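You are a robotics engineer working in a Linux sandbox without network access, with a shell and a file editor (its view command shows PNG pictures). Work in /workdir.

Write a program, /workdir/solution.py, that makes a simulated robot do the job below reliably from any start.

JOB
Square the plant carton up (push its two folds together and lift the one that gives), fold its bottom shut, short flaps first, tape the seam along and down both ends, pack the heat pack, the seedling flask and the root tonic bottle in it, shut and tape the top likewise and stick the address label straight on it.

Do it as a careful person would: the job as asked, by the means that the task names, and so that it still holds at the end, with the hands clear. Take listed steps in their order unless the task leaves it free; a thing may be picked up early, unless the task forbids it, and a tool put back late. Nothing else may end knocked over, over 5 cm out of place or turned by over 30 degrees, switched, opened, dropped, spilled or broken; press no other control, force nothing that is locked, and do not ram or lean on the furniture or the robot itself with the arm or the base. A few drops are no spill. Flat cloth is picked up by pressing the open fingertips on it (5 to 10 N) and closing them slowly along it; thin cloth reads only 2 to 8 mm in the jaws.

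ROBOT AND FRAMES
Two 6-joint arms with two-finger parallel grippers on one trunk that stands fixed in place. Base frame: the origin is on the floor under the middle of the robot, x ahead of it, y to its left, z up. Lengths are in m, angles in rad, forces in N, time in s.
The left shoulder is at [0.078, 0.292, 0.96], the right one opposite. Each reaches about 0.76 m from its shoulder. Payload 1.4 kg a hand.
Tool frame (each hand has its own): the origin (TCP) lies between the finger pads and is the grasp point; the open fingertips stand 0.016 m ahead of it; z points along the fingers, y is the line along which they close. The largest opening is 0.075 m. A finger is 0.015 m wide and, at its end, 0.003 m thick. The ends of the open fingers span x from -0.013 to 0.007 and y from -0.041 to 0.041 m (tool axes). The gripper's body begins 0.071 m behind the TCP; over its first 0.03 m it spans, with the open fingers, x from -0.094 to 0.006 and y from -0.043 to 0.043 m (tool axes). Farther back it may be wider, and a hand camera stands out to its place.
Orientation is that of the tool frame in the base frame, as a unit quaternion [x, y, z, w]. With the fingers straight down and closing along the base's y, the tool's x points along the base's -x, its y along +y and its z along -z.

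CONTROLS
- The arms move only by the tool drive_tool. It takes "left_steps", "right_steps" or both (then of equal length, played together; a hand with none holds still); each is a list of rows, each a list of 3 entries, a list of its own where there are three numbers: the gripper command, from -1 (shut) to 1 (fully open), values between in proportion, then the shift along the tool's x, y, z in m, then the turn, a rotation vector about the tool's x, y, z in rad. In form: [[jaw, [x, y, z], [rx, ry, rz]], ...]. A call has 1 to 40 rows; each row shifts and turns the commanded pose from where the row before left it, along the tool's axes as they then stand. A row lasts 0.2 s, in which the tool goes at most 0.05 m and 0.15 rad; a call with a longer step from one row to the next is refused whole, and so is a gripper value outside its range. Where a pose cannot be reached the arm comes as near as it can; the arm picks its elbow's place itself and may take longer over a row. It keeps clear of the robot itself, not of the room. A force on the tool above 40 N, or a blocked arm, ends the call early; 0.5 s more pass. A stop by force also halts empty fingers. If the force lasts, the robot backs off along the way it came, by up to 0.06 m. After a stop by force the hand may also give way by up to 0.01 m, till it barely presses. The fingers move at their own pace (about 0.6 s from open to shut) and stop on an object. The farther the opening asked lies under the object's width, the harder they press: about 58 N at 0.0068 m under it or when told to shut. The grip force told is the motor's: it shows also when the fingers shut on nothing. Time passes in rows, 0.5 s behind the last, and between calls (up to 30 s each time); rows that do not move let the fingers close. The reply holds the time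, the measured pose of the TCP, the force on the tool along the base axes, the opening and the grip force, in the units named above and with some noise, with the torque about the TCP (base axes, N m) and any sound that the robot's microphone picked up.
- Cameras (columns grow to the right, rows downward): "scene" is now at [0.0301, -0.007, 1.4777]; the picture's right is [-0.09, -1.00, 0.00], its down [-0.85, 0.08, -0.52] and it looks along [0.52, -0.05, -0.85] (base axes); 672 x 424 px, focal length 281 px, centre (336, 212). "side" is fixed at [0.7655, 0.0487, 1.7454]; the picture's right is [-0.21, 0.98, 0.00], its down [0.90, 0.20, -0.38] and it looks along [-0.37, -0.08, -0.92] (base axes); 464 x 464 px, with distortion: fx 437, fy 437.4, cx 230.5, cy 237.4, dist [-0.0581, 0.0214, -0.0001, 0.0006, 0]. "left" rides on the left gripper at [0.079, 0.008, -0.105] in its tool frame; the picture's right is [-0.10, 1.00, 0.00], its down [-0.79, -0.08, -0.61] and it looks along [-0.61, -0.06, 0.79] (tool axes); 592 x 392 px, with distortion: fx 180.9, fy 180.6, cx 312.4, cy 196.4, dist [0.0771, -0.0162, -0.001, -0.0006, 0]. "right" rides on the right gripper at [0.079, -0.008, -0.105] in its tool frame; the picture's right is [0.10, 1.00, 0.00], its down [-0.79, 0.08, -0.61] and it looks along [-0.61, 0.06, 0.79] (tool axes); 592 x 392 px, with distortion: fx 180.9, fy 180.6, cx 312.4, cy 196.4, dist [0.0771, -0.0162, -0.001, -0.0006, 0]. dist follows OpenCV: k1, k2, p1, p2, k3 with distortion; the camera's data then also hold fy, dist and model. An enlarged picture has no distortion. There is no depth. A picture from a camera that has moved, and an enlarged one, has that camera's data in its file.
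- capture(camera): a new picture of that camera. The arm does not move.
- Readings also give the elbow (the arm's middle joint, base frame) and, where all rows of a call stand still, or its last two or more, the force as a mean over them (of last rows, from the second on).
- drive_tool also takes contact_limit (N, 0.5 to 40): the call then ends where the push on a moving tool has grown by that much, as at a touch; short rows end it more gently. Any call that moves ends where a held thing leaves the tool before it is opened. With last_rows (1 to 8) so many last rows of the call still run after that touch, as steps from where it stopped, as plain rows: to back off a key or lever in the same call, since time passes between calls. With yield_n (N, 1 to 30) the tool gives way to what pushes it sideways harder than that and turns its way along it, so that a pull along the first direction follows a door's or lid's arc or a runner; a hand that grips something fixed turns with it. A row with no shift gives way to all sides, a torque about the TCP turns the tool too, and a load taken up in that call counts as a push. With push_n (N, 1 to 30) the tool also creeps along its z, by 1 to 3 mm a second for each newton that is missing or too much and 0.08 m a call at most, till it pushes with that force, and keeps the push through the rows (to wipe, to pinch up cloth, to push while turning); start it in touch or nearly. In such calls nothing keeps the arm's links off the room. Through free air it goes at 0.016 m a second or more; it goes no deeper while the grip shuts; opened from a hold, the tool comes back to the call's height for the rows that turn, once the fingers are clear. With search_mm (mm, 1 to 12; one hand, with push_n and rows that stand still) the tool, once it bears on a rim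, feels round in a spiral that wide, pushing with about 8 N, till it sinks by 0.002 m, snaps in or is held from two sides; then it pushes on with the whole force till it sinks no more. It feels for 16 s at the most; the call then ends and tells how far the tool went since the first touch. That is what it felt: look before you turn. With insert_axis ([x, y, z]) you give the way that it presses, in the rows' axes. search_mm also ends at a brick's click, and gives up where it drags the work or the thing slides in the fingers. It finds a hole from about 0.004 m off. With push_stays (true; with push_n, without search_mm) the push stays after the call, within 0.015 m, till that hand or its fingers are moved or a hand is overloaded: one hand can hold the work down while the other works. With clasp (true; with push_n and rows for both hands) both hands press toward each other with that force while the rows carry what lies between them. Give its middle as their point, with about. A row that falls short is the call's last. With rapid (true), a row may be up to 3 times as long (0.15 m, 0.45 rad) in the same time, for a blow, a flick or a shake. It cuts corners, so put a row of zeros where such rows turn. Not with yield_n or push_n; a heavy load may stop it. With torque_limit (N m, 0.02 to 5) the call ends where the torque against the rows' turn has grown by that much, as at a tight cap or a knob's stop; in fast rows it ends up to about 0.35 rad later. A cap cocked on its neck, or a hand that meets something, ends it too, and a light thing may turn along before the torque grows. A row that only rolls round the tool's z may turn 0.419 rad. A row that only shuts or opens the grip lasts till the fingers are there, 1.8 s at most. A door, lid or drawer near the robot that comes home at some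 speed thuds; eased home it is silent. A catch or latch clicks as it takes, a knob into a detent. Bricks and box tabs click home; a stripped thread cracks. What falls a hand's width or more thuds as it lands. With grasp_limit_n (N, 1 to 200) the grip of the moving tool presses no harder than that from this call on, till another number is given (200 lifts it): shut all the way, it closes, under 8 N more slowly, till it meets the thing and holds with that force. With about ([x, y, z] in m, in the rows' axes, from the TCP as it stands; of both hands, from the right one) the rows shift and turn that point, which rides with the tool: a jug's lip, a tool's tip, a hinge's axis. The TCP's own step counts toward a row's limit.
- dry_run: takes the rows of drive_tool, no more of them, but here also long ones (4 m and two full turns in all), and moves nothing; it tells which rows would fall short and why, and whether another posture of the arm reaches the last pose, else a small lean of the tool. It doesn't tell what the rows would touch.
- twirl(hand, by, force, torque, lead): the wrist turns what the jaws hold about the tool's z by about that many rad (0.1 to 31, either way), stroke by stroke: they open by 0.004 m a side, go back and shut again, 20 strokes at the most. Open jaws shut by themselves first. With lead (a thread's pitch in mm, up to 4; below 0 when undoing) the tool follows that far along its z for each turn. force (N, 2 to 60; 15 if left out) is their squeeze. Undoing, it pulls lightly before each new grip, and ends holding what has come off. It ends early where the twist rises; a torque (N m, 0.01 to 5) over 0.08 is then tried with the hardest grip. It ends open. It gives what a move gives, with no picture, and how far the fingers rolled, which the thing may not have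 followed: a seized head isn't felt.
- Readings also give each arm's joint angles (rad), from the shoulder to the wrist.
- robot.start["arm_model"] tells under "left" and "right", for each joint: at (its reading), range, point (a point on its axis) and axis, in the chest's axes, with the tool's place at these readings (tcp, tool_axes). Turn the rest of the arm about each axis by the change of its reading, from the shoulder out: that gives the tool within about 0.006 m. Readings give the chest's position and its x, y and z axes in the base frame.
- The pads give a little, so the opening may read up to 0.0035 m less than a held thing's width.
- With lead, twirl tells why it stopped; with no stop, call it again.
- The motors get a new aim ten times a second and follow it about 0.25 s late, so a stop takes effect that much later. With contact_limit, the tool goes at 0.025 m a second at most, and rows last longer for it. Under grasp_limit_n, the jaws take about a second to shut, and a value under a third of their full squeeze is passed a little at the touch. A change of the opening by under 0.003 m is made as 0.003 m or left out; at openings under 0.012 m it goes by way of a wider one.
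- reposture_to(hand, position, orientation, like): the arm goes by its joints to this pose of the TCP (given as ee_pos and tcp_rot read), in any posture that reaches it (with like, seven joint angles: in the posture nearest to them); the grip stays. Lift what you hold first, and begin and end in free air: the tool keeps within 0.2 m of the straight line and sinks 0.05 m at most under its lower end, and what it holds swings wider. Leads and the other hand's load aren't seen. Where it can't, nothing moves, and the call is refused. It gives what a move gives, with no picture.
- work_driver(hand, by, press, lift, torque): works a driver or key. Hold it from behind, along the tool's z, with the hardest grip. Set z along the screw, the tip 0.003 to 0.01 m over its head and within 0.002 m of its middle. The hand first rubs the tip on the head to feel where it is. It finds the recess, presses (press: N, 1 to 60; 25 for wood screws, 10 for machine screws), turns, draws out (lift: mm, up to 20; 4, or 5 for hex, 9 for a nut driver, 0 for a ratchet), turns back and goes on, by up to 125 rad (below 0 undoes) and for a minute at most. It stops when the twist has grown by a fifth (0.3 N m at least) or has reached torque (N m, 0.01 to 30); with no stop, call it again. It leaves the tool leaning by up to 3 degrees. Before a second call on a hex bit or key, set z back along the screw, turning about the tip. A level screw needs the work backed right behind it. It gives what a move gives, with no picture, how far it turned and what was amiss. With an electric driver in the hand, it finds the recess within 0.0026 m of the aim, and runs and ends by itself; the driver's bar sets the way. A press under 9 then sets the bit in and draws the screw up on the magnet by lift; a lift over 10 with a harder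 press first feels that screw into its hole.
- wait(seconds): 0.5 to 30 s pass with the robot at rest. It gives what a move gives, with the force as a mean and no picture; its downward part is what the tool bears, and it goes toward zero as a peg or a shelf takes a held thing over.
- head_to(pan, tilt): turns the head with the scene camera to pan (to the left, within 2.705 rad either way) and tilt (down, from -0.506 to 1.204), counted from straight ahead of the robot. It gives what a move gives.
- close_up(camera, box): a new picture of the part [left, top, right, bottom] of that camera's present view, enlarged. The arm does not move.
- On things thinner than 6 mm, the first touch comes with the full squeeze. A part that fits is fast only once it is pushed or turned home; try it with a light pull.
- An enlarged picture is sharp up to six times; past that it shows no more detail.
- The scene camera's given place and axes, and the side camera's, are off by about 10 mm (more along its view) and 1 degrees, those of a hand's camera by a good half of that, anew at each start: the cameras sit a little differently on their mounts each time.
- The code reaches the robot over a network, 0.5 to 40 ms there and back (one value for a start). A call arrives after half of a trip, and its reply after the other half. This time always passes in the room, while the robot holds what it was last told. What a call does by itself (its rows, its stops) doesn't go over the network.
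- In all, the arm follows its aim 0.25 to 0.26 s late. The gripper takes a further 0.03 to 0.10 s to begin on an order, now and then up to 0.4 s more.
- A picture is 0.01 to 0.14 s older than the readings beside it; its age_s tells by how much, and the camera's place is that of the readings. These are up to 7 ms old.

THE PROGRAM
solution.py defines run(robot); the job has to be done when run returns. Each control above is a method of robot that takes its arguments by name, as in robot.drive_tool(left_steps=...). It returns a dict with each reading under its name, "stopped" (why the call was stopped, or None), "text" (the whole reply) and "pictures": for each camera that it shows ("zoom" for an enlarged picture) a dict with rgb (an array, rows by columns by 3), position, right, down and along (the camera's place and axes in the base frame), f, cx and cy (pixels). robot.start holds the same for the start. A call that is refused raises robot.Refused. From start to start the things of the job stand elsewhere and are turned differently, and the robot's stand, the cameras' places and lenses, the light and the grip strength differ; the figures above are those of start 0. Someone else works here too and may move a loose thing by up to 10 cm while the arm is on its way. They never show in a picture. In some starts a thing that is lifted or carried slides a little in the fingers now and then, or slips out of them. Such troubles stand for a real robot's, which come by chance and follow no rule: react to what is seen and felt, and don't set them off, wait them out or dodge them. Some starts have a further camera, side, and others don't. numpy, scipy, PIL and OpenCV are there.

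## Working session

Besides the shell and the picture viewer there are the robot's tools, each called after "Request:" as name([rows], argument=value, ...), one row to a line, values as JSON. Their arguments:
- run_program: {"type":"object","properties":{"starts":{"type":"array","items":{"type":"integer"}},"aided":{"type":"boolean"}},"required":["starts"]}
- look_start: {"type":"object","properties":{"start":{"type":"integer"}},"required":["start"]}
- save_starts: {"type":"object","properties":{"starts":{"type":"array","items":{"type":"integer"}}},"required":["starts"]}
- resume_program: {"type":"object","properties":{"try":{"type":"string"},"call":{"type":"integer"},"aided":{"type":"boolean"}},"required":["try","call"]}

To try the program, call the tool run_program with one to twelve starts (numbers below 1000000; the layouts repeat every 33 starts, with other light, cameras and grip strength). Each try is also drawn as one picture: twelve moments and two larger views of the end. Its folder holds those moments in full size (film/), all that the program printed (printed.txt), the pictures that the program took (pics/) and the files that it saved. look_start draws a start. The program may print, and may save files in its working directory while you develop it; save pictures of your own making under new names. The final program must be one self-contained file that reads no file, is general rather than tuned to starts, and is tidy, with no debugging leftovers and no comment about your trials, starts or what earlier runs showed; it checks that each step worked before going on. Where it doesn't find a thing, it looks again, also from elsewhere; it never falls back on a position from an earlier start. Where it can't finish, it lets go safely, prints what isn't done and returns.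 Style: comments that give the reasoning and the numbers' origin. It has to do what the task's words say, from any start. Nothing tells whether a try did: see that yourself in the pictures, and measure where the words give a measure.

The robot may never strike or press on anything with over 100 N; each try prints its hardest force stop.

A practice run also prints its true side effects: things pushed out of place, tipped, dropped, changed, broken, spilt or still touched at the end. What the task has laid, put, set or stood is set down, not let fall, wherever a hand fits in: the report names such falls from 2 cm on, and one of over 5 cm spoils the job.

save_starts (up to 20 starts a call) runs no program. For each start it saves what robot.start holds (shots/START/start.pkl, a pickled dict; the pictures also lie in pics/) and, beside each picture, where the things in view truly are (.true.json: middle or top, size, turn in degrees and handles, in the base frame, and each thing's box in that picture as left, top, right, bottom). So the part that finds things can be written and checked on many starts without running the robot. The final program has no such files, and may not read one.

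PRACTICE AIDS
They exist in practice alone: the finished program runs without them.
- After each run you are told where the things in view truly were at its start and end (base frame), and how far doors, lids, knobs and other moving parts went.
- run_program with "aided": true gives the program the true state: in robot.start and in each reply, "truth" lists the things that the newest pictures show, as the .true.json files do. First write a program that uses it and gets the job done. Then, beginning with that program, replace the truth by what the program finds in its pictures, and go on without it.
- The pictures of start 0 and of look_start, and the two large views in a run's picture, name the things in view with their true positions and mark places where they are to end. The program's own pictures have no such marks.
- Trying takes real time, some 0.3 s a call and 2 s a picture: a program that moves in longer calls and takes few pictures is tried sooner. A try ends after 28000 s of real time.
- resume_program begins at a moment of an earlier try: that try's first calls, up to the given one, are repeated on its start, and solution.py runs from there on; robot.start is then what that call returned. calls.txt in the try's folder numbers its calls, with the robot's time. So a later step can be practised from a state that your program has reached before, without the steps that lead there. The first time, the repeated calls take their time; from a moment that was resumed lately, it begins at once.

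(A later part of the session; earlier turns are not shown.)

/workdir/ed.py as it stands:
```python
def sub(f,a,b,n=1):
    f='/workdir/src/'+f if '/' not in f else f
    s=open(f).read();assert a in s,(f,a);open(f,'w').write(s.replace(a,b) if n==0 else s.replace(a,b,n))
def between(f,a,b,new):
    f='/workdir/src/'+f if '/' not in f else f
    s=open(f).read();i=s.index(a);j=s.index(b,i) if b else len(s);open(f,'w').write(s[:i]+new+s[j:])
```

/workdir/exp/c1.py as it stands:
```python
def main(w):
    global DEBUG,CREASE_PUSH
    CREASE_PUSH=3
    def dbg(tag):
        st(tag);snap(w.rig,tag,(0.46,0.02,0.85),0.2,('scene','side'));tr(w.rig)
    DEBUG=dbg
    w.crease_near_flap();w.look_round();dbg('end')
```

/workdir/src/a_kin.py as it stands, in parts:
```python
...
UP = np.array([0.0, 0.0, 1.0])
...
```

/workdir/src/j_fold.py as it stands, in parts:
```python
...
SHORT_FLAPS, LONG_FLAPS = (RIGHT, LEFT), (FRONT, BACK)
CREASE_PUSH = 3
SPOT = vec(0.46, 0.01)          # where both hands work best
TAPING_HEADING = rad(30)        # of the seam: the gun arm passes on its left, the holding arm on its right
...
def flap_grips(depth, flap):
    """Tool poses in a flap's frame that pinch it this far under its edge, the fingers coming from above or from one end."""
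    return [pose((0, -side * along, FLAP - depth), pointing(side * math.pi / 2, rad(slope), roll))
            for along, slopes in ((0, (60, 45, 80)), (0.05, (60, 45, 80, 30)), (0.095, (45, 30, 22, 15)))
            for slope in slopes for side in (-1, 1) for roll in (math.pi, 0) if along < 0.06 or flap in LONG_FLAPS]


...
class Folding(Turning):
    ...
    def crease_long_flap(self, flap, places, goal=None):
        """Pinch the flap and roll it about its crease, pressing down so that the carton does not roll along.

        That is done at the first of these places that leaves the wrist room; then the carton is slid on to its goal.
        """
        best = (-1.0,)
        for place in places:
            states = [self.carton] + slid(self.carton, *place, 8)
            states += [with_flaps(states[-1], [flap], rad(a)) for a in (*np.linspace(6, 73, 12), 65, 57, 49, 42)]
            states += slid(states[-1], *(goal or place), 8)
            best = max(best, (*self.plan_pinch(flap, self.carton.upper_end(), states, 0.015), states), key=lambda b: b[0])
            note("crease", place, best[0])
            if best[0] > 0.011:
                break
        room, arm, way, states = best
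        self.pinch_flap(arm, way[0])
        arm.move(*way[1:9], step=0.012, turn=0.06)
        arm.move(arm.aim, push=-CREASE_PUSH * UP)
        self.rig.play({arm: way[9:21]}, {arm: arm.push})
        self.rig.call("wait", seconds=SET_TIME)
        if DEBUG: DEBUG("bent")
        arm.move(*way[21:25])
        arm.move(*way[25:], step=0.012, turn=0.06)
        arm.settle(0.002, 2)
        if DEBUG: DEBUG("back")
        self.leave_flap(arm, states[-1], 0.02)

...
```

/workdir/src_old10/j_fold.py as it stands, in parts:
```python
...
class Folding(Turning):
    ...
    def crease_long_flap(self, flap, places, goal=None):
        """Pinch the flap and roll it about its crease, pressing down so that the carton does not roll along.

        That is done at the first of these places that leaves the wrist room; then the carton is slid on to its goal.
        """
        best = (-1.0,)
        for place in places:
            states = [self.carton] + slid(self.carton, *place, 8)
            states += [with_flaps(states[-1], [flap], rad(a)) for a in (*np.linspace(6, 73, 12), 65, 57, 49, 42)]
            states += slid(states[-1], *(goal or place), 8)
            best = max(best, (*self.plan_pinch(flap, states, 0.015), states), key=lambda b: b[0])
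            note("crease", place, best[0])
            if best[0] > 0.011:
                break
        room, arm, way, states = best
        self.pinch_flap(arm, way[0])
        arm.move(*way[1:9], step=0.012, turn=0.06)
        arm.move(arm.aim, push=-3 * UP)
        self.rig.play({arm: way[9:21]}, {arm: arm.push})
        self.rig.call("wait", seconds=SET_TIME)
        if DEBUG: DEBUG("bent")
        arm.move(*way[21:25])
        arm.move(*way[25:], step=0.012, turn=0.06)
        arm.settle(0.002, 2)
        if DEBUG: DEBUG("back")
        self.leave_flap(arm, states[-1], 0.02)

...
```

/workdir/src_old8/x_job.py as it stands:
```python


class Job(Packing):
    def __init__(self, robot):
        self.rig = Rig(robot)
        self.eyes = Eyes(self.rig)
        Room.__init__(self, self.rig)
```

```bash
cd /workdir && ./lg 94 53 . 40 200; ./mont 2 1300 runs/094_start53/s_*pinched.png runs/094_start53/s_*roll9.png runs/094_start53/s_*roll13.png runs/094_start53/s_*roll15.png runs/094_start53/s_*roll17.png runs/094_start53/s_*roll19.png
```

```text
[317] pinch 0 left 5 -0.1656736373144517
[317] pinch 0 right 42 0.006680038324471756
{1: array([0., 0., 0., 0.]), -1: array([0.    , 1.5708, 0.733 , 1.5708])} 1.533203986644536
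[319] carton False [0.4731 0.0031 0.871 ] 87.84611756736415 [63339] fill 0.946 off 0.0023
[322] pinch 0.0032
[322] pinched r tip [ 0.3962 -0.0857  0.9879] m-a [-0.  1.  1.] a0.5 F [ 3.5 -0.2  0.4] op 0.0032
   T  [0.397, 0.007, 0.871] -90.0 90 {'Kb': 40.0, 'bw': 92.6, 'Fb': -0.2, 'Ft': 1.0, 'Lb': 91.7, 'lw': 87.4, 'Rb': 93.6, 'Rt': -0.0, 'rw': 87.4}
[326] slid r tip [ 0.3666 -0.0303  0.9882] m-a [-1.  1.  1.] a1.0 F [ 1.4 -0.3 -1.8] op 0.0032
   T  [0.41, 0.051, 0.871] -119.0 90 {'Kb': 40.0, 'bw': 92.6, 'Fb': 0.1, 'Ft': 0.9, 'Lb': 91.7, 'lw': 87.4, 'Rb': 93.5, 'Rt': -0.0, 'rw': 87.4}
[328] push r tip [ 0.3661 -0.0307  0.9877] m-a [-1.  1.  1.] a0.6 F [7.  3.4 2.1] op 0.0032
   T  [0.41, 0.051, 0.872] -119.0 90 {'Kb': 40.0, 'bw': 92.6, 'Fb': 0.1, 'Ft': 0.9, 'Lb': 91.7, 'lw': 87.4, 'Rb': 93.5, 'Rt': -0.0, 'rw': 87.4}
[330] roll9 r tip [ 0.3775 -0.037   0.9862] m-a [-1.  1.  1.] a1.2 F [-5.4 -1.4  0.8] op 0.0032
   T  [0.411, 0.051, 0.871] -119.0 90 {'Kb': 40.0, 'bw': 92.6, 'Fb': 10.2, 'Ft': 0.7, 'Lb': 91.7, 'lw': 87.4, 'Rb': 93.5, 'Rt': -0.0, 'rw': 87.4}
[333] roll11 r tip [ 0.3905 -0.0432  0.9837] m-a [1. 1. 2.] a1.8 F [-3.4 -0.1  5.3] op 0.0034
   T  [0.415, 0.05, 0.873] -119.0 90 {'Kb': 40.0, 'bw': 92.6, 'Fb': 20.6, 'Ft': 0.7, 'Lb': 91.7, 'lw': 87.4, 'Rb': 93.5, 'Rt': -0.0, 'rw': 87.4}
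[336] roll13 r tip [ 0.3984 -0.049   0.9773] m-a [-0.  0.  2.] a2.3 F [-4.3 -1.   2.4] op 0.0034
   T  [0.413, 0.05, 0.872] -119.0 90 {'Kb': 40.0, 'Kt': 2.5, 'bw': 92.5, 'Fb': 32.2, 'Ft': 0.7, 'Lb': 91.7, 'lw': 87.5, 'Rb': 93.5, 'Rt': -0.0, 'rw': 87.5}
[339] roll15 r tip [ 0.4074 -0.054   0.9684] m-a [1. 0. 2.] a1.9 F [-6.7 -0.1  4.3] op 0.0034
   T  [0.414, 0.05, 0.871] -119.0 90 {'Kb': 40.0, 'Kt': 2.5, 'bw': 92.3, 'Fb': 45.0, 'Ft': 0.7, 'Lb': 91.7, 'lw': 87.7, 'Rb': 93.5, 'Rt': -0.0, 'rw': 87.7}
[342] roll17 r tip [ 0.4227 -0.0592  0.97  ] m-a [ 9. -1. 14.] a6.4 F [-3.3 -1.7  7.6] op 0.0040
   T  [0.426, 0.048, 0.881] -121.0 94 {'Kb': 40.1, 'Kt': 1.9, 'bw': 92.4, 'Fb': 49.5, 'Ft': 0.7, 'Lb': 91.7, 'lw': 87.6, 'Rb': 93.5, 'Rt': -0.0, 'rw': 87.6}
[345] roll19 r tip [ 0.4394 -0.0684  0.9788] m-a [22. -8. 35.] a14.8 F [-3.5 -2.8 12.2] op 0.0065
   T  [0.442, 0.042, 0.896] -123.0 99 {'Kb': 40.9, 'Kt': 0.6, 'bw': 92.6, 'Fb': 47.2, 'Ft': 0.7, 'Lb': 91.7, 'lw': 87.4, 'Rb': 93.5, 'Rt': -0.0, 'rw': 87.4}
```

View /tmp/a.png

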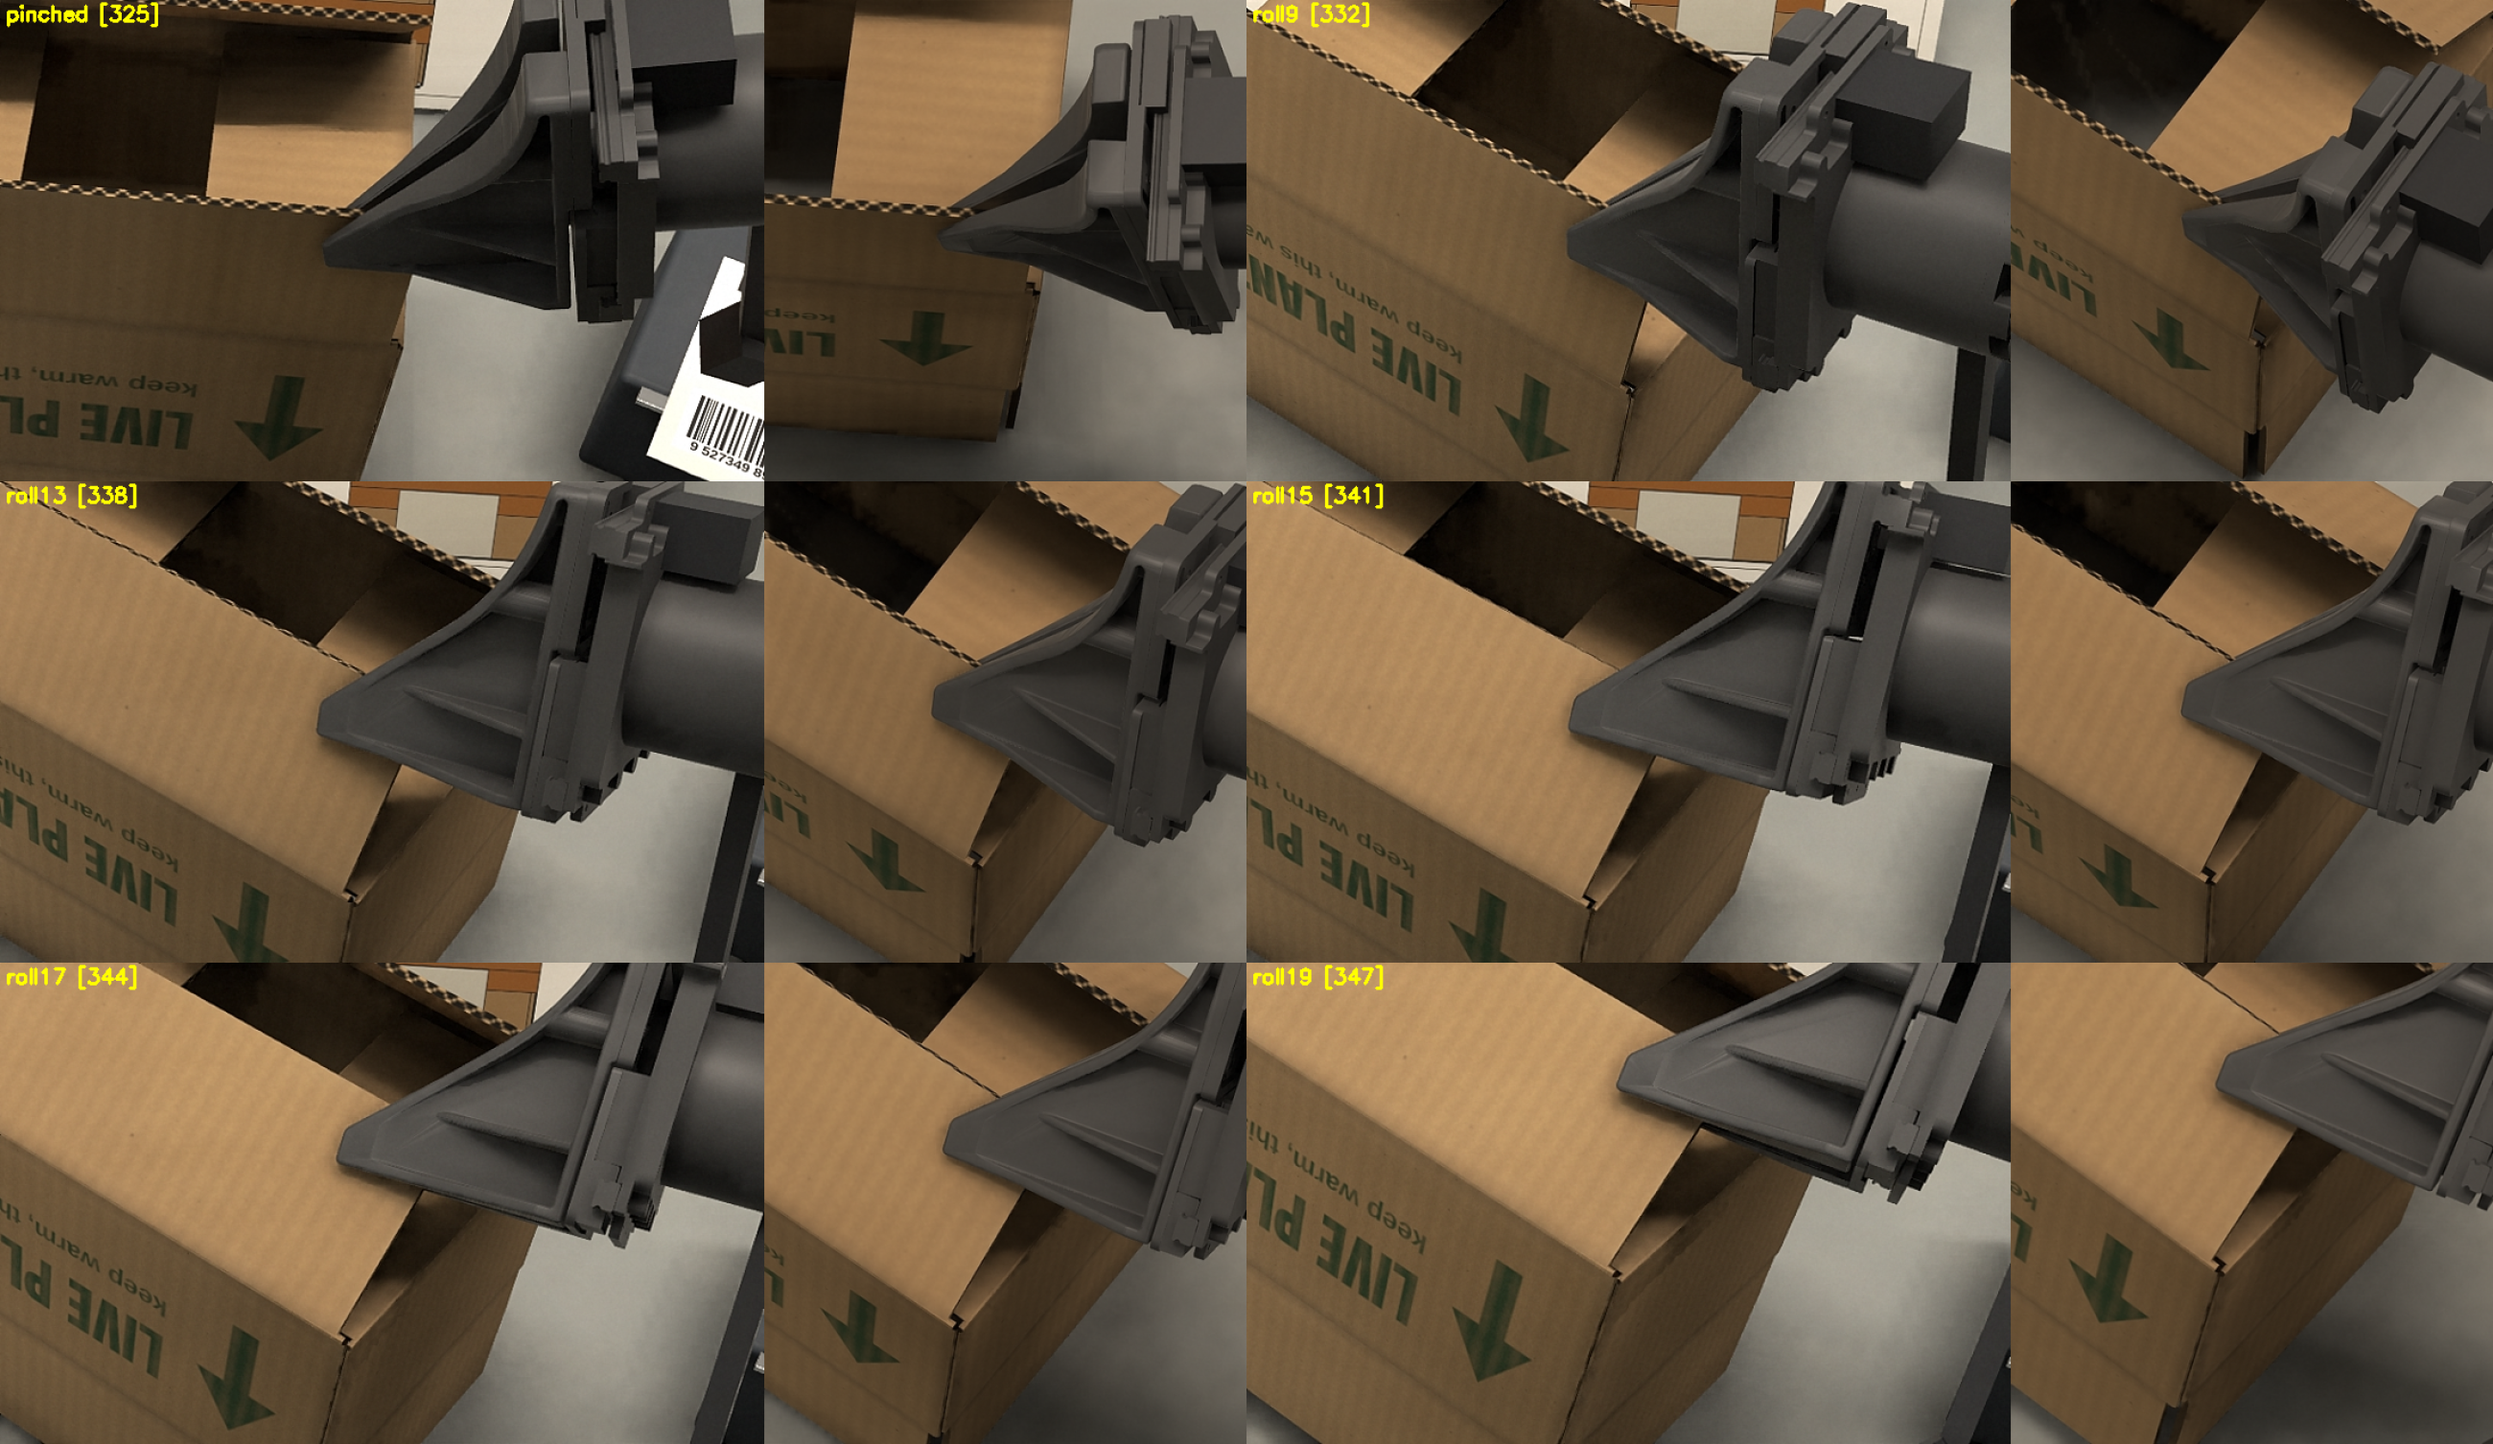

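```bash
cd /workdir && python3 - <<'E'
from ed import *
sub('src/j_fold.py',"(0.095, (45, 30, 22, 15)))","(0.095, (45, 30, 22, 15)), (0.104, (22, 15, 8)))")
sub('src/j_fold.py',"CREASE_PUSH = 3\n","")
sub('src/j_fold.py',"push=-CREASE_PUSH * UP","push=-3 * UP")
sub('src/j_fold.py',"if best[0] > 0.011:","if best[0] > 0.013:")
E
sed -i 's/,CREASE_PUSH//; /CREASE_PUSH/d' exp/c1.py; ./mk exp/c1.py 92 6 53
```

```text
resume try runs/092_start53 call 317
```

Request:
resume_program(try="runs/092_start53", call=317, aided=true)

```text
start 53: the program ran to its end; ended at 525 s after 25 calls; force stops 0; side effects: none; picture: runs/095_start53/film.png
truly, at the start (base frame, m): plant carton middle [0.391, 0.063, 0.742], turned -90.0 degrees; heat pack middle [0.524, 0.239, 0.751], turned 78.0 degrees; plant carton inside top [0.342, 0.063, 0.818], turned -90.0 degrees; seedling flask middle [0.342, 0.248, 0.779], turned -91.0 degrees; root tonic bottle middle [0.406, 0.241, 0.781], turned -82.0 degrees; address label middle [0.468, -0.282, 0.815], turned -112.0 degrees; plant carton back bottom flap middle [0.297, -0.087, 0.751], turned to 0.0 degrees (shut 90.0, open 0.0); plant carton back wall middle [0.391, -0.087, 0.751], turned to 178.0 degrees (shut 90.0, open 0.0); plant carton front bottom flap middle [0.297, 0.063, 0.742], turned to 0.0 degrees (shut 90.0, open 0.0); plant carton left bottom flap middle [0.301, 0.098, 0.748], turned to 0.0 degrees (shut 90.0, open 0.0); plant carton left wall middle [0.391, 0.098, 0.748], turned to 2.0 degrees (shut 90.0, open 0.0); plant carton left top flap middle [0.481, 0.098, 0.748], turned to 0.0 degrees (shut 90.0, open 0.0); plant carton back top flap middle [0.485, -0.087, 0.751], turned to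 0.0 degrees (shut 90.0, open 0.0); green tape gun middle [0.475, 0.378, 0.769], turned 1.0 degrees; plant carton front top flap middle [0.485, 0.063, 0.742], turned to 0.0 degrees (shut 90.0, open 0.0); label feeder middle [0.492, -0.292, 0.777], turned -112.0 degrees
truly, at the end (base frame, m): plant carton middle [0.42, 0.078, 0.871], turned -149.0 degrees; heat pack middle [0.54, 0.343, 0.751], turned 4.0 degrees; plant carton inside top [0.46, 0.013, 0.921], turned -149.0 degrees; seedling flask middle [0.328, 0.386, 0.779], turned -73.0 degrees; root tonic bottle middle [0.41, 0.385, 0.781], turned -73.0 degrees; address label middle [0.468, -0.282, 0.815], turned -112.0 degrees; green tape gun middle [0.194, 0.615, 0.769], turned -16.0 degrees; pot deck middle [0.468, -0.595, 0.754], turned -2.0 degrees; parts block middle [0.358, -0.82, 0.748], turned -90.0 degrees; level float middle [0.358, -0.863, 0.789], turned -90.0 degrees; label feeder middle [0.492, -0.292, 0.777], turned -112.0 degrees; folded green t-shirt middle [0.605, 0.661, 0.769], turned -89.0 degrees; level tube middle [0.358, -0.912, 0.78], turned -90.0 degrees; folded green t-shirt middle [0.613, 0.652, 0.749], turned -91.0 degrees
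truly, parts that move: plant carton back bottom flap turns from 90 (shut) to 0 (open) degrees: 0 at the start, 0 to 40 on the way, 40 at the end; plant carton back wall turns from 90 (shut) to 0 (open) degrees: 178 at the start, 92.1 to 178 on the way, 92.2 at the end; plant carton front bottom flap turns from 90 (shut) to 0 (open) degrees: 0 at the start, -1.4 to 70.9 on the way, 40.1 at the end; plant carton left bottom flap turns from 90 (shut) to 0 (open) degrees: 0 at the start, 0 to 91.7 on the way, 91.6 at the end; plant carton left wall turns from 90 (shut) to 0 (open) degrees: 2 at the start, 2 to 87.9 on the way, 87.8 at the end; plant carton left top flap turns from 90 (shut) to 0 (open) degrees: 0 at the start, 0 to 0 on the way, 0 at the end; plant carton back top flap turns from 90 (shut) to 0 (open) degrees: 0 at the start, 0 to 2.1 on the way, 1 at the end; plant carton front top flap turns from 90 (shut) to 0 (open) degrees: 0 at the start, 0 to 1 on the way, 0.8 at the end
```

```bash
cd /workdir && ./lg 95 53 . 16 200; cat src/x_job.py
```

```text
[319] carton False [0.4731 0.0031 0.871 ] 87.84611756736415 [63212] fill 0.945 off 0.0023
[321] pinch 0.0025
[325] bent l tip [0.2505 0.5447 0.9888] m-a [-4. -1. -2.] a1.0 F [ 0.6  0.8 -0.6] op 0.0503
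[325] bent r tip [ 0.3923 -0.0685  0.9443] m-a [-1. -0.  0.] a1.7 F [-2.6  0.5  3.1] op 0.0033
   T  [0.392, 0.049, 0.872] -119.0 90 {'Kb': 40.0, 'Kt': 2.1, 'bw': 92.3, 'Fb': 70.9, 'Ft': 0.8, 'Lb': 91.6, 'lw': 87.7, 'Rb': 93.5, 'Rt': -0.0, 'rw': 87.7}
[330] back l tip [0.2505 0.5447 0.9889] m-a [-4. -1. -2.] a1.0 F [ 0.5 -0.7 -1.1] op 0.0503
[330] back r tip [ 0.3544 -0.0082  0.9712] m-a [ 0.  1. -0.] a0.3 F [-0.8 -4.5  0.2] op 0.0032
   T  [0.42, 0.078, 0.871] -149.0 90 {'Kb': 40.0, 'Kt': 1.0, 'bw': 92.1, 'Fb': 41.6, 'Ft': 0.8, 'Lb': 91.6, 'lw': 87.9, 'Rb': 93.5, 'Rt': -0.0, 'rw': 87.9}
[336] carton False [0.4588 0.0112 0.871 ] 87.84611756736415 [28670] fill 0.919 off 0.0032
[337] see label scene [ 0.4648 -0.2825] -22.033942025836776 share 1.00 moved 0.0001
[338] see flask scene [0.3269 0.3834] 0.5404468333654161 share 1.00 moved 0.0001
[339] see bottle scene [0.4076 0.3812] -26.047301158195328 share 0.91 moved 0.0003
[340] see heat pack scene [0.538  0.3393] 5.505838214431553 share 0.75 moved 0.0001
[340] end l tip [0.2507 0.5448 0.9893] m-a [-4. -1. -1.] a0.9 F [ 1.2 -0.3 -0.4] op 0.0503
[340] end r tip [ 0.2532 -0.5436  1.0041] m-a [-1.  1. -3.] a0.2 F [-1.4  4.5 -3.9] op 0.0203
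   T  [0.42, 0.078, 0.871] -149.0 90 {}


# ------------------------------------------------------------- the whole job

class Job(Labelling):
    def __init__(self, robot):
        self.rig = Rig(robot)
        self.eyes = Eyes(self.rig)
        Room.__init__(self, self.rig)
        self.gun_home, self.free_up_to, self.taped, self.label_is_down = None, math.inf, set(), False

    def prepare(self):
        rig = self.rig
        rig.call("head_to", pan=0.1, tilt=1.0)
        rig.play({arm: arm.arc(PARK[arm.hand]) for arm in rig.arms})
        if not any(calibrate(rig, self.eyes) for _ in range(3)):
            raise Failed("the cameras cannot be matched to the flat carton")
        self.set_carton(lying(flat_pose(*see_flat(self.eyes)[0]), FLAT_ANGLE))
        self.set_table(*find_table(self.eyes.look()))
        for name in PARTS:
            self.search(name)

    def draw_back(self, arm):
        """Take the push off, let go of the carton and rise clear of it."""
        arm.restart()
        if arm.load and arm.opening() < 0.006:
            self.lost(arm)
        if apart(arm.aim, PARK[arm.hand])[0] < 0.03:
            return
        arm.move(arm.aim)
        if arm.load is None:
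            arm.grip(max(arm.jaw, jaw_for(arm.opening() + 0.012)))
            arm.move(lean_in(arm, arm.aim @ pose((0, 0, -0.035))), step=0.012)
        for _ in range(10):
            if min(t.gap(self.balls(arm)) for t in self.things.values()) > 0.02:
                break
            arm.move(lean_in(arm, shifted(arm.aim, 0.025 * UP)))

    def recover(self):
        """After a mishap: draw the hands back, put down what is held, and look at everything again."""
        for arm in self.rig.arms:
            self.draw_back(arm)
        self.park(self.rig.right)
        if self.rig.left.load == "gun":
            self.lay_gun(*self.taken)
        elif self.rig.left.load:
            self.set_down(self.rig.left.load, *self.taken, 0.06)
        self.look_round()

    def do(self, step, has_worked):
        """Every step starts from what is seen, so after a mishap it can simply be begun again."""
        mishap = None
        for _ in range(7):
            try:
                if mishap:
                    self.recover()
                if not has_worked():
                    step()
                    self.look_round()
                if has_worked():
                    return
                raise Mishap("it did not work")
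            except (Mishap, self.rig.robot.Refused) as error:
                mishap = error
                note("MISHAP", str(error)[:150])
                if DEBUG: DEBUG("mishap")
        raise Failed(str(mishap))

    def gun_is_ready(self):
        G = self.places["gun"]
        return G[1, 3] > self.bench_edge and self.rig.left.margin(G @ WORK_GRIP) > 0.02

    def gun_is_home(self):
        d, a = apart(self.places["gun"], self.gun_home)
        return d < 0.025 and a < rad(12)

    def make_room(self):
        flat = self.carton.as_flat()
        y = self.flat_goal(vec(*flat[:2, 3], math.atan2(flat[1, 0], flat[0, 0])))[1]
        note("room", y, self.bench_edge - y)
        self.free_up_to = min(y + FLAT_HALF[1] + 0.125, self.bench_edge - 0.16)
        if not self.clear_table(self.free_up_to):
            self.lay_flat_carton()
            if not self.clear_table(self.free_up_to):
                raise Failed("an item cannot be reached")

    def tape(self):
        if not self.gun_is_ready():
            self.carry_gun(self.crosswise())
        self.take_gun(WORK_GRIP)
        self.tape_seam()
        self.lay_gun(*self.taken)

    def closing(self, end, name):
        def folded(flap):
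            return self.carton.flaps[end][flap] > 0

        return [("fold the %s's short flaps in" % name, self.fold_short_flaps, lambda: folded(RIGHT)),
                ("crease the %s's far flap" % name, self.crease_far_flap, lambda: folded(FRONT) or folded(BACK)),
                ("crease the %s's near flap" % name, self.crease_near_flap, lambda: folded(FRONT) and folded(BACK)),
                ("shut and tape the " + name, self.tape, lambda: all((end, stretch) in self.taped for stretch in STRETCHES))]

    def steps(self):
        """What is to be done, how, and the test that it has worked."""
        return [("lay the tape gun ready", lambda: self.carry_gun(self.crosswise()), self.gun_is_ready),
                ("make room", self.make_room, lambda: not self.in_the_way(self.free_up_to)),
                ("square the carton up", self.square_up, lambda: self.carton.angle > rad(86)),
                ("stand it bottom up", lambda: self.turn_carton(0, SPOT + (0.02, -0.01)), lambda: self.carton.T[2, 2] < -0.9),
                *self.closing(BOTTOM, "bottom"),
                ("tip it on end", lambda: self.turn_carton(1, SPOT + (0.04, -0.01)), lambda: self.carton.T[2, 2] > -0.5),
                ("stand it upright", lambda: self.right_carton(SPOT, PACKING_HEADING), lambda: self.carton.T[2, 2] > 0.9),
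                *(("pack the " + name, partial(self.pack, name), lambda name=name: name not in self.places) for name in PACKING),
                *self.closing(TOP, "top"),
                ("put the tape gun back", lambda: self.carry_gun(self.gun_home), self.gun_is_home),
                ("stick the label on", self.stick_label, lambda: "label" not in self.places),
                ("press it down", self.press_label, lambda: self.label_is_down)]
```

```bash
cd /workdir && cat src/h_square.py
```

```text
# ------------------------------------------------------------ squaring it up

FLAT_ANGLE = rad(2)
ENTRY_X = 0.374         # from here on the left wrist clears the platform with the fingers as low as 33 degrees
OVERBEND = rad(137)     # as far as the walls go
TIP_MIDDLE = vec(0.002, 0, TIP)
OUTER_TIP = vec(0.002, -MAX_OPENING / 2, TIP)       # the tip of the right hand's right finger
UPPER_EDGE = vec(0.002, 0.003, TIP)                 # of the shut fingertips
LOWER_EDGE = vec(0.002, -0.003, TIP)
PIN = 18
SET_TIME = 6            # s that a crease is held bent, for it takes its set slowly
DEBUG = None
LEANS = np.radians((35, 27, 20, 12))                # the more the lifting finger leans, the less it needs friction


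def rest_angle(bent):
    """Where the walls come to rest after they were bent this far."""
    return bent - rad(44) - rad(11) * math.cos(bent - rad(44))


def lifting_pose(C, angle, lean, pitch, off=0.0, x=-0.11):
    """The right hand with its outer finger against the right fold, as the right wall stands at this angle.

    The fold rests on the pad at first, the tip just under it; later the tip bears on the wall's face.
    """
    s = min(1.0, angle / rad(50))
    reach = 0.148 + off - (0.005 * math.tan(lean)) * (1 - s) - 0.008 * s
    lean += s * (LEANS[0] - lean)
    point = (x, -0.035 - reach * math.cos(angle) - 0.003 * math.sin(angle), 0.002 + reach * math.sin(angle) * (1 - 0.2 * (1 - s)))
    return tip_pose(apply(C, point), C[:3, :3] @ rot(EY, -pitch + s * (pitch - 0.2)) @ rot(EX, lean) @ frame(-UP, EY), OUTER_TIP)


class Squaring(Looking):
    """The steps that turn the flat carton into a square tube."""

    alarm_at = np.eye(4)

    def set_carton(self, carton, *or_else):
        """The state that the carton should be in, and those that it is in if the last move failed."""
        self.carton, self.or_else = carton, or_else
        self.things["carton"] = carton.hull()

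    def see_carton(self, shear=False):
        """Find the carton near where it should be, or failing that farther off. Returns how far off it was."""
        guesses = (self.carton, *self.or_else)
        for far in (False, True):
            view = self.eyes.close(np.vstack([c.plates().reshape(-1, 3) for c in guesses]), margin=0.45 if far else 0.2)
            hidden = self.hiding()
            if self.carton.T[2, 2] > 0.9:       # what is packed in it or stuck on it is no card
                hidden = np.vstack([hidden, vec(*(self.carton.T[:3, 3] + RIM * UP), 0.04)])
            fits = [fit_carton(view, hidden, guess, shear, far) for guess in guesses]
            carton, fill, _ = max(fits, key=lambda fit: fit[2])
            off = np.abs(carton.plates() - self.carton.plates()).max()
            note("carton", far, carton.T[:3, 3], math.degrees(carton.angle), [int(f[2]) for f in fits], "fill %.3f off %.4f" % (fill, off))
            if fill > 0.8 and (far or off < 0.04):
                self.set_carton(carton)
                return off
        raise Failed("the carton is not to be seen")

    def look_round(self):
        self.park()
        self.see_carton()
        self.survey()

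    def check_carton(self):
        """With the hands over the carton, a look is only good enough to tell whether it has been moved.

        If the free look after such an alarm finds it in the same place, the hands misled, and they would again.
        """
        before = self.carton
        if apart(before.T, self.alarm_at)[0] > 0.008:
            try:
                moved = self.see_carton() > 0.022
            except Failed:
                moved = True
            if moved:
                self.alarm_at = before.T
                raise Mishap("the carton has been moved")
            self.set_carton(before)

    def flat_goal(self, now):
        """Where the flat carton leaves room for both hands, with a free way there."""
        others = [t for name, t in self.things.items() if name not in ("carton", *ITEMS)]
        prints = [t.footprint() for name, t in self.things.items() if name in ("feeder", "gun")]
        far = max(self.table_edge + 0.395, corners(flat_pose(*now), FLAT_HALF)[:, 0].max())
        hand = hand_balls(MAX_OPENING)

        def gaps(place):
            return vec(*(Thing(flat_pose(*place), (*FLAT_HALF, 1.0)).gap(balls) for balls in prints))

        need = np.minimum(gaps(now), 0.012)

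        def cost(goal):
            way = np.array([gaps(now + s * (goal - now)) for s in (0.25, 0.5, 0.75, 1.0)])
            C = flat_pose(*goal)
            room = clearance(placed_balls(lifting_pose(C, 0.0, LEANS[-1], 0.6, 0.012), hand), others)
            return -(0.08 * abs(goal[2] - 0.05) + 0.05 * np.linalg.norm(goal[:2] - now[:2]) + 0.1 * abs(goal[1])
                     + 5 * max(0, ENTRY_X - (goal[0] - FLAT_HALF[0] * math.cos(goal[2])))
                     + 5 * max(0, corners(C, FLAT_HALF)[:, 0].max() - far) + 0.3 * max(0, goal[0] - 0.515)
                     + 5 * np.maximum(need - way.min(0), 0).sum() + 2 * max(0, 0.01 - room) + 0.3 * max(0, 0.035 - room))

        steps = [(0.02, 0, 0), (0, 0.02, 0), (0, 0, 0.1), (0, 0.02, 0.1), (0, 0.02, -0.1), (0.02, 0, 0.1), (0.02, 0, -0.1)]
        return max((climb(cost, (max(now[0], 0.505), now[1], yaw), steps, 4) for yaw in (0.05, now[2])), key=lambda r: r[1])[0]

    def slide_flat(self, goal):
        """Both hands press their shut fingertips on the flat carton and draw it along."""
        now, left, right = self.carton.as_flat(), self.rig.left, self.rig.right
        way = line(now, flat_pose(*goal), 0.012, 0.05)
        holds = {}
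        for arm, y in ((left, 0.135), (right, -0.025)):
            arm.jaw, arm.push_at = SHUT, TIP_MIDDLE
            point = vec(-0.07, y, FLAT_TOP - 0.003 * (arm is left))
            R = rot(UP, -0.55 * SIDE[arm.hand]) @ rot(EY, -0.4) @ frame(-UP, EY)
            holds[arm] = [tip_pose(apply(C, point), R) for C in [now] + way]
            self.travel(arm, shifted(holds[arm][0], 0.06 * UP))
        self.check_carton()
        self.rig.move_both(holds[left][0], holds[right][0], step=0.02)
        self.rig.move_both(holds[left][0], holds[right][0], pushes=(-6 * UP, -6 * UP))
        drag = 2 * unit(way[-1][:3, 3] - now[:3, 3]) - 6 * UP
        self.rig.play({arm: path[1:] for arm, path in holds.items()}, {arm: [drag] * len(way) for arm in holds})
        self.rig.move_both(left.aim, right.aim)
        self.rig.move_both(shifted(left.aim, 0.06 * UP), shifted(right.aim, 0.06 * UP))
        self.set_carton(lying(way[-1], FLAT_ANGLE))

    def lay_flat_carton(self):
        for _ in range(3):
            self.park()
            now = see_flat(self.eyes)[0]
            if now is None:
                raise Failed("the flat carton is not to be seen")
            self.set_carton(lying(flat_pose(*now), FLAT_ANGLE))
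            goal = self.flat_goal(now)
            note("flat", now, goal)
            if np.all(np.abs(goal - now) < (0.006, 0.015, 0.08)):
                return
            self.slide_flat(goal)
        self.park()
        self.see_carton()

    def opening_holds(self, C):
        """The left hand's axes, as low as may be, and the right hand's lean and pitch, all with room to work."""
        left, right = self.rig.arms
        lifts = [(lean, pitch) for lean in LEANS for pitch in (0.2, 0.4, 0.6)]
        rooms = [self.gap(right, lifting_pose(C, 0.0, *lift, 0.012), ("table", "carton", "arm"), MAX_OPENING) for lift in lifts]
        lifts = [lift for lift, room in zip(lifts, rooms) if room >= min(max(rooms), 0.008)]
        for pitch in np.radians(np.arange(32, 60, 2)):
            for heading in (-0.2, -0.1, 0.0, 0.1, 0.2):
                R = rot(UP, heading) @ rot(EY, pitch) @ frame(EX, UP)
                T = tip_pose(apply(C, (-FLAT_HALF[0] - 0.006, 0, 0.005)), R, UPPER_EDGE)
                if self.gap(left, T, ("table", "carton", "arm"), 0.0) > 0.008:
                    beside = self.balls(left, shifted(T, 0.02 * C[:3, 0]), 0.0)
                    for lift in lifts:
                        if all(balls_gap(self.balls(right, lifting_pose(C, rad(a), *lift), MAX_OPENING), beside) > 0.002
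                               for a in (0, 15, 30, 50, 90, 135)):
                            return R, lift
        raise Failed("the hands find no room at the flat carton")

    def pin_lower_layer(self, R):
        """Work the left fingertips in between the two layers and press the lower one on the table.

        Without that the stiff creases keep the carton flat, and it would rise as one with the lifted fold.
        """
        left, right = self.rig.arms
        C = self.carton.as_flat()
        X, Y = C[:3, 0], C[:3, 1]
        left.jaw, right.jaw = SHUT, OPEN
        left.push_at, right.push_at = UPPER_EDGE, TIP_MIDDLE

        def tips(depth, z, y=0.0):
            return tip_pose(apply(C, (depth - FLAT_HALF[0], y, z)), R, UPPER_EDGE)

        steady = max((tip_pose(apply(C, (0.0, -0.02, FLAT_TOP)), rot(UP, heading) @ rot(EY, -lean) @ frame(-UP, EY))
                      for heading in (1.3, 1.1, 0.9) for lean in (0.55, 0.7)),
                     key=lambda T: min(right.margin(shifted(T, 0.05 * UP)), 0.15))
        self.travel(left, tips(-0.006, 0.05))
        self.travel(right, shifted(steady, 0.05 * UP))
        self.check_carton()
        right.move(steady, step=0.02)
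        right.move(steady, push=-22 * UP - 4 * X)
        left.move(tips(-0.006, 0.012), step=0.015)
        left.settle(0.0007)
        left.move(tips(-0.006, 0.0055), step=0.003)
        left.settle(0.0007)
        before = right.read()[:3, 3]
        left.move(tips(0.005, 0.008), step=0.002, push=3 * X)
        for depth, y in ((0.010, 0.02), (0.015, -0.02), (0.019, 0.02), (0.021, -0.01)):     # sawing eases the friction
            left.move(tips(depth, 0.011, y), step=0.008, push=5 * X + UP + 2 * np.sign(y) * Y)
        left.move(tips(0.021, 0.0085, 0.0), push=4 * X)
        note("entered", apply(inv(C) @ left.read(), UPPER_EDGE), "slid", right.read()[:3, 3] - before)
        left.push_at = LOWER_EDGE
        left.move(left.read(), push=-PIN * UP)
        note("pinned", apply(inv(C) @ left.read(), left.push_at))
        right.move(right.aim)
        right.move_by(0.05 * UP)

    def lift_fold(self, C, lift):
        right = self.rig.right
        right.push_at = OUTER_TIP
        beside = lifting_pose(C, 0.0, *lift, 0.01)
        self.travel(right, shifted(beside, 0.09 * UP))
        right.move(shifted(beside, 0.01 * UP))
        right.settle()
        right.move(beside, step=0.004)
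        right.move(lifting_pose(C, 0.0, *lift), step=0.003, push=6 * C[:3, 1])

    def bend_walls(self, C, lift, start, end):
        """Turn the right wall from start to end, follow it back as it springs, and take both hands off."""
        (left, right), Y = self.rig.arms, C[:3, 1]
        angles = np.linspace(start, end, math.ceil((end - start) / rad(3)) + 1)[1:]
        # The creases yield at about 3 N across the wall; a squeeze keeps the fold from slipping off the pad.
        self.rig.play({right: [lifting_pose(C, a, *lift) for a in angles]},
                      {right: [3 * (UP * math.cos(a) + Y * math.sin(a)) + 6 * Y * max(0, math.cos(a)) ** 4 for a in angles]})
        self.rig.call("wait", seconds=SET_TIME)
        if DEBUG: DEBUG("bent")
        rest = rest_angle(end)
        right.move(*(lifting_pose(C, a, *lift) for a in np.linspace(end, rest + rad(5), 11)))
        right.move(shifted(right.aim, -0.04 * Y), shifted(right.aim, -0.06 * Y + 0.05 * UP), step=0.015)
        left.move(left.aim)
        out = -FLAT_HALF[0] - 0.008 - apply(inv(C) @ left.aim, LOWER_EDGE)[0]
        left.move(shifted(left.aim, 0.012 * UP), shifted(left.aim, 0.03 * UP + out * C[:3, 0]), step=0.015)
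        self.set_carton(lying(C, rest))

    def overbend(self):
        """Pin the floor of the half-open tube and bend the walls on past square, as far as they spring back."""
        (left, right), C, angle = self.rig.arms, self.carton.as_flat(), self.carton.angle
        X, Y, end = C[:3, 0], C[:3, 1], OVERBEND
        angles = np.linspace(angle, end, 4)
        pins = [tip_pose(apply(C, (x, y, BOARD)), rot(UP, heading) @ rot(EY, pitch) @ frame(EX, UP), LOWER_EDGE)
                for x in (-0.10, -0.11) for y in (0.07, 0.09, 0.11) for pitch in np.radians((34, 42, 50)) for heading in (0, -0.3, 0.3)]
        lifts = [(lean, pitch, 0.0, x) for x in (-0.01, -0.04, -0.08) for lean in LEANS[:2] for pitch in (0.2, 0.5)]
        i, k, room = self.best_ways({left: [[T] * 4 for T in pins], right: [[lifting_pose(C, a, *lift) for a in angles] for lift in lifts]},
                                    [lying(C, a) for a in angles], {left: 0.0, right: MAX_OPENING}, 0.012)
        note("overbend", math.degrees(end), i, k, room)
        left.jaw, right.jaw, left.push_at, right.push_at = SHUT, OPEN, LOWER_EDGE, OUTER_TIP
        beside = shifted(lifting_pose(C, angle, *lifts[k]), -0.02 * Y)
        self.travel(right, shifted(beside, 0.04 * UP - 0.02 * Y))
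        self.travel(left, shifted(pins[i], 0.035 * UP - 0.04 * X))
        left.move(shifted(pins[i], 0.014 * UP - 0.03 * X), shifted(pins[i], 0.014 * UP), pins[i], step=0.015)
        left.move(left.aim, push=-14 * UP)
        right.move(beside, step=0.015)
        self.bend_walls(C, lifts[k], angle, end)

    def square_up(self):
        for _ in range(5):
            if self.carton.angle > rad(25):
                break
            self.lay_flat_carton()
            R, lift = self.opening_holds(self.carton.as_flat())
            self.pin_lower_layer(R)
            self.see_carton()
            self.lift_fold(self.carton.as_flat(), lift)
            self.bend_walls(self.carton.as_flat(), lift, 0.0, rad(97))
            self.park(self.rig.right, self.rig.left)
            self.see_carton(shear=True)
        else:
            raise Failed("the carton does not open")
        for _ in range(5):
            self.overbend()
            self.park(self.rig.right, self.rig.left)
            self.see_carton(shear=True)
            if self.carton.angle > rad(86):
                return
        raise Failed("the carton does not stay square")
```

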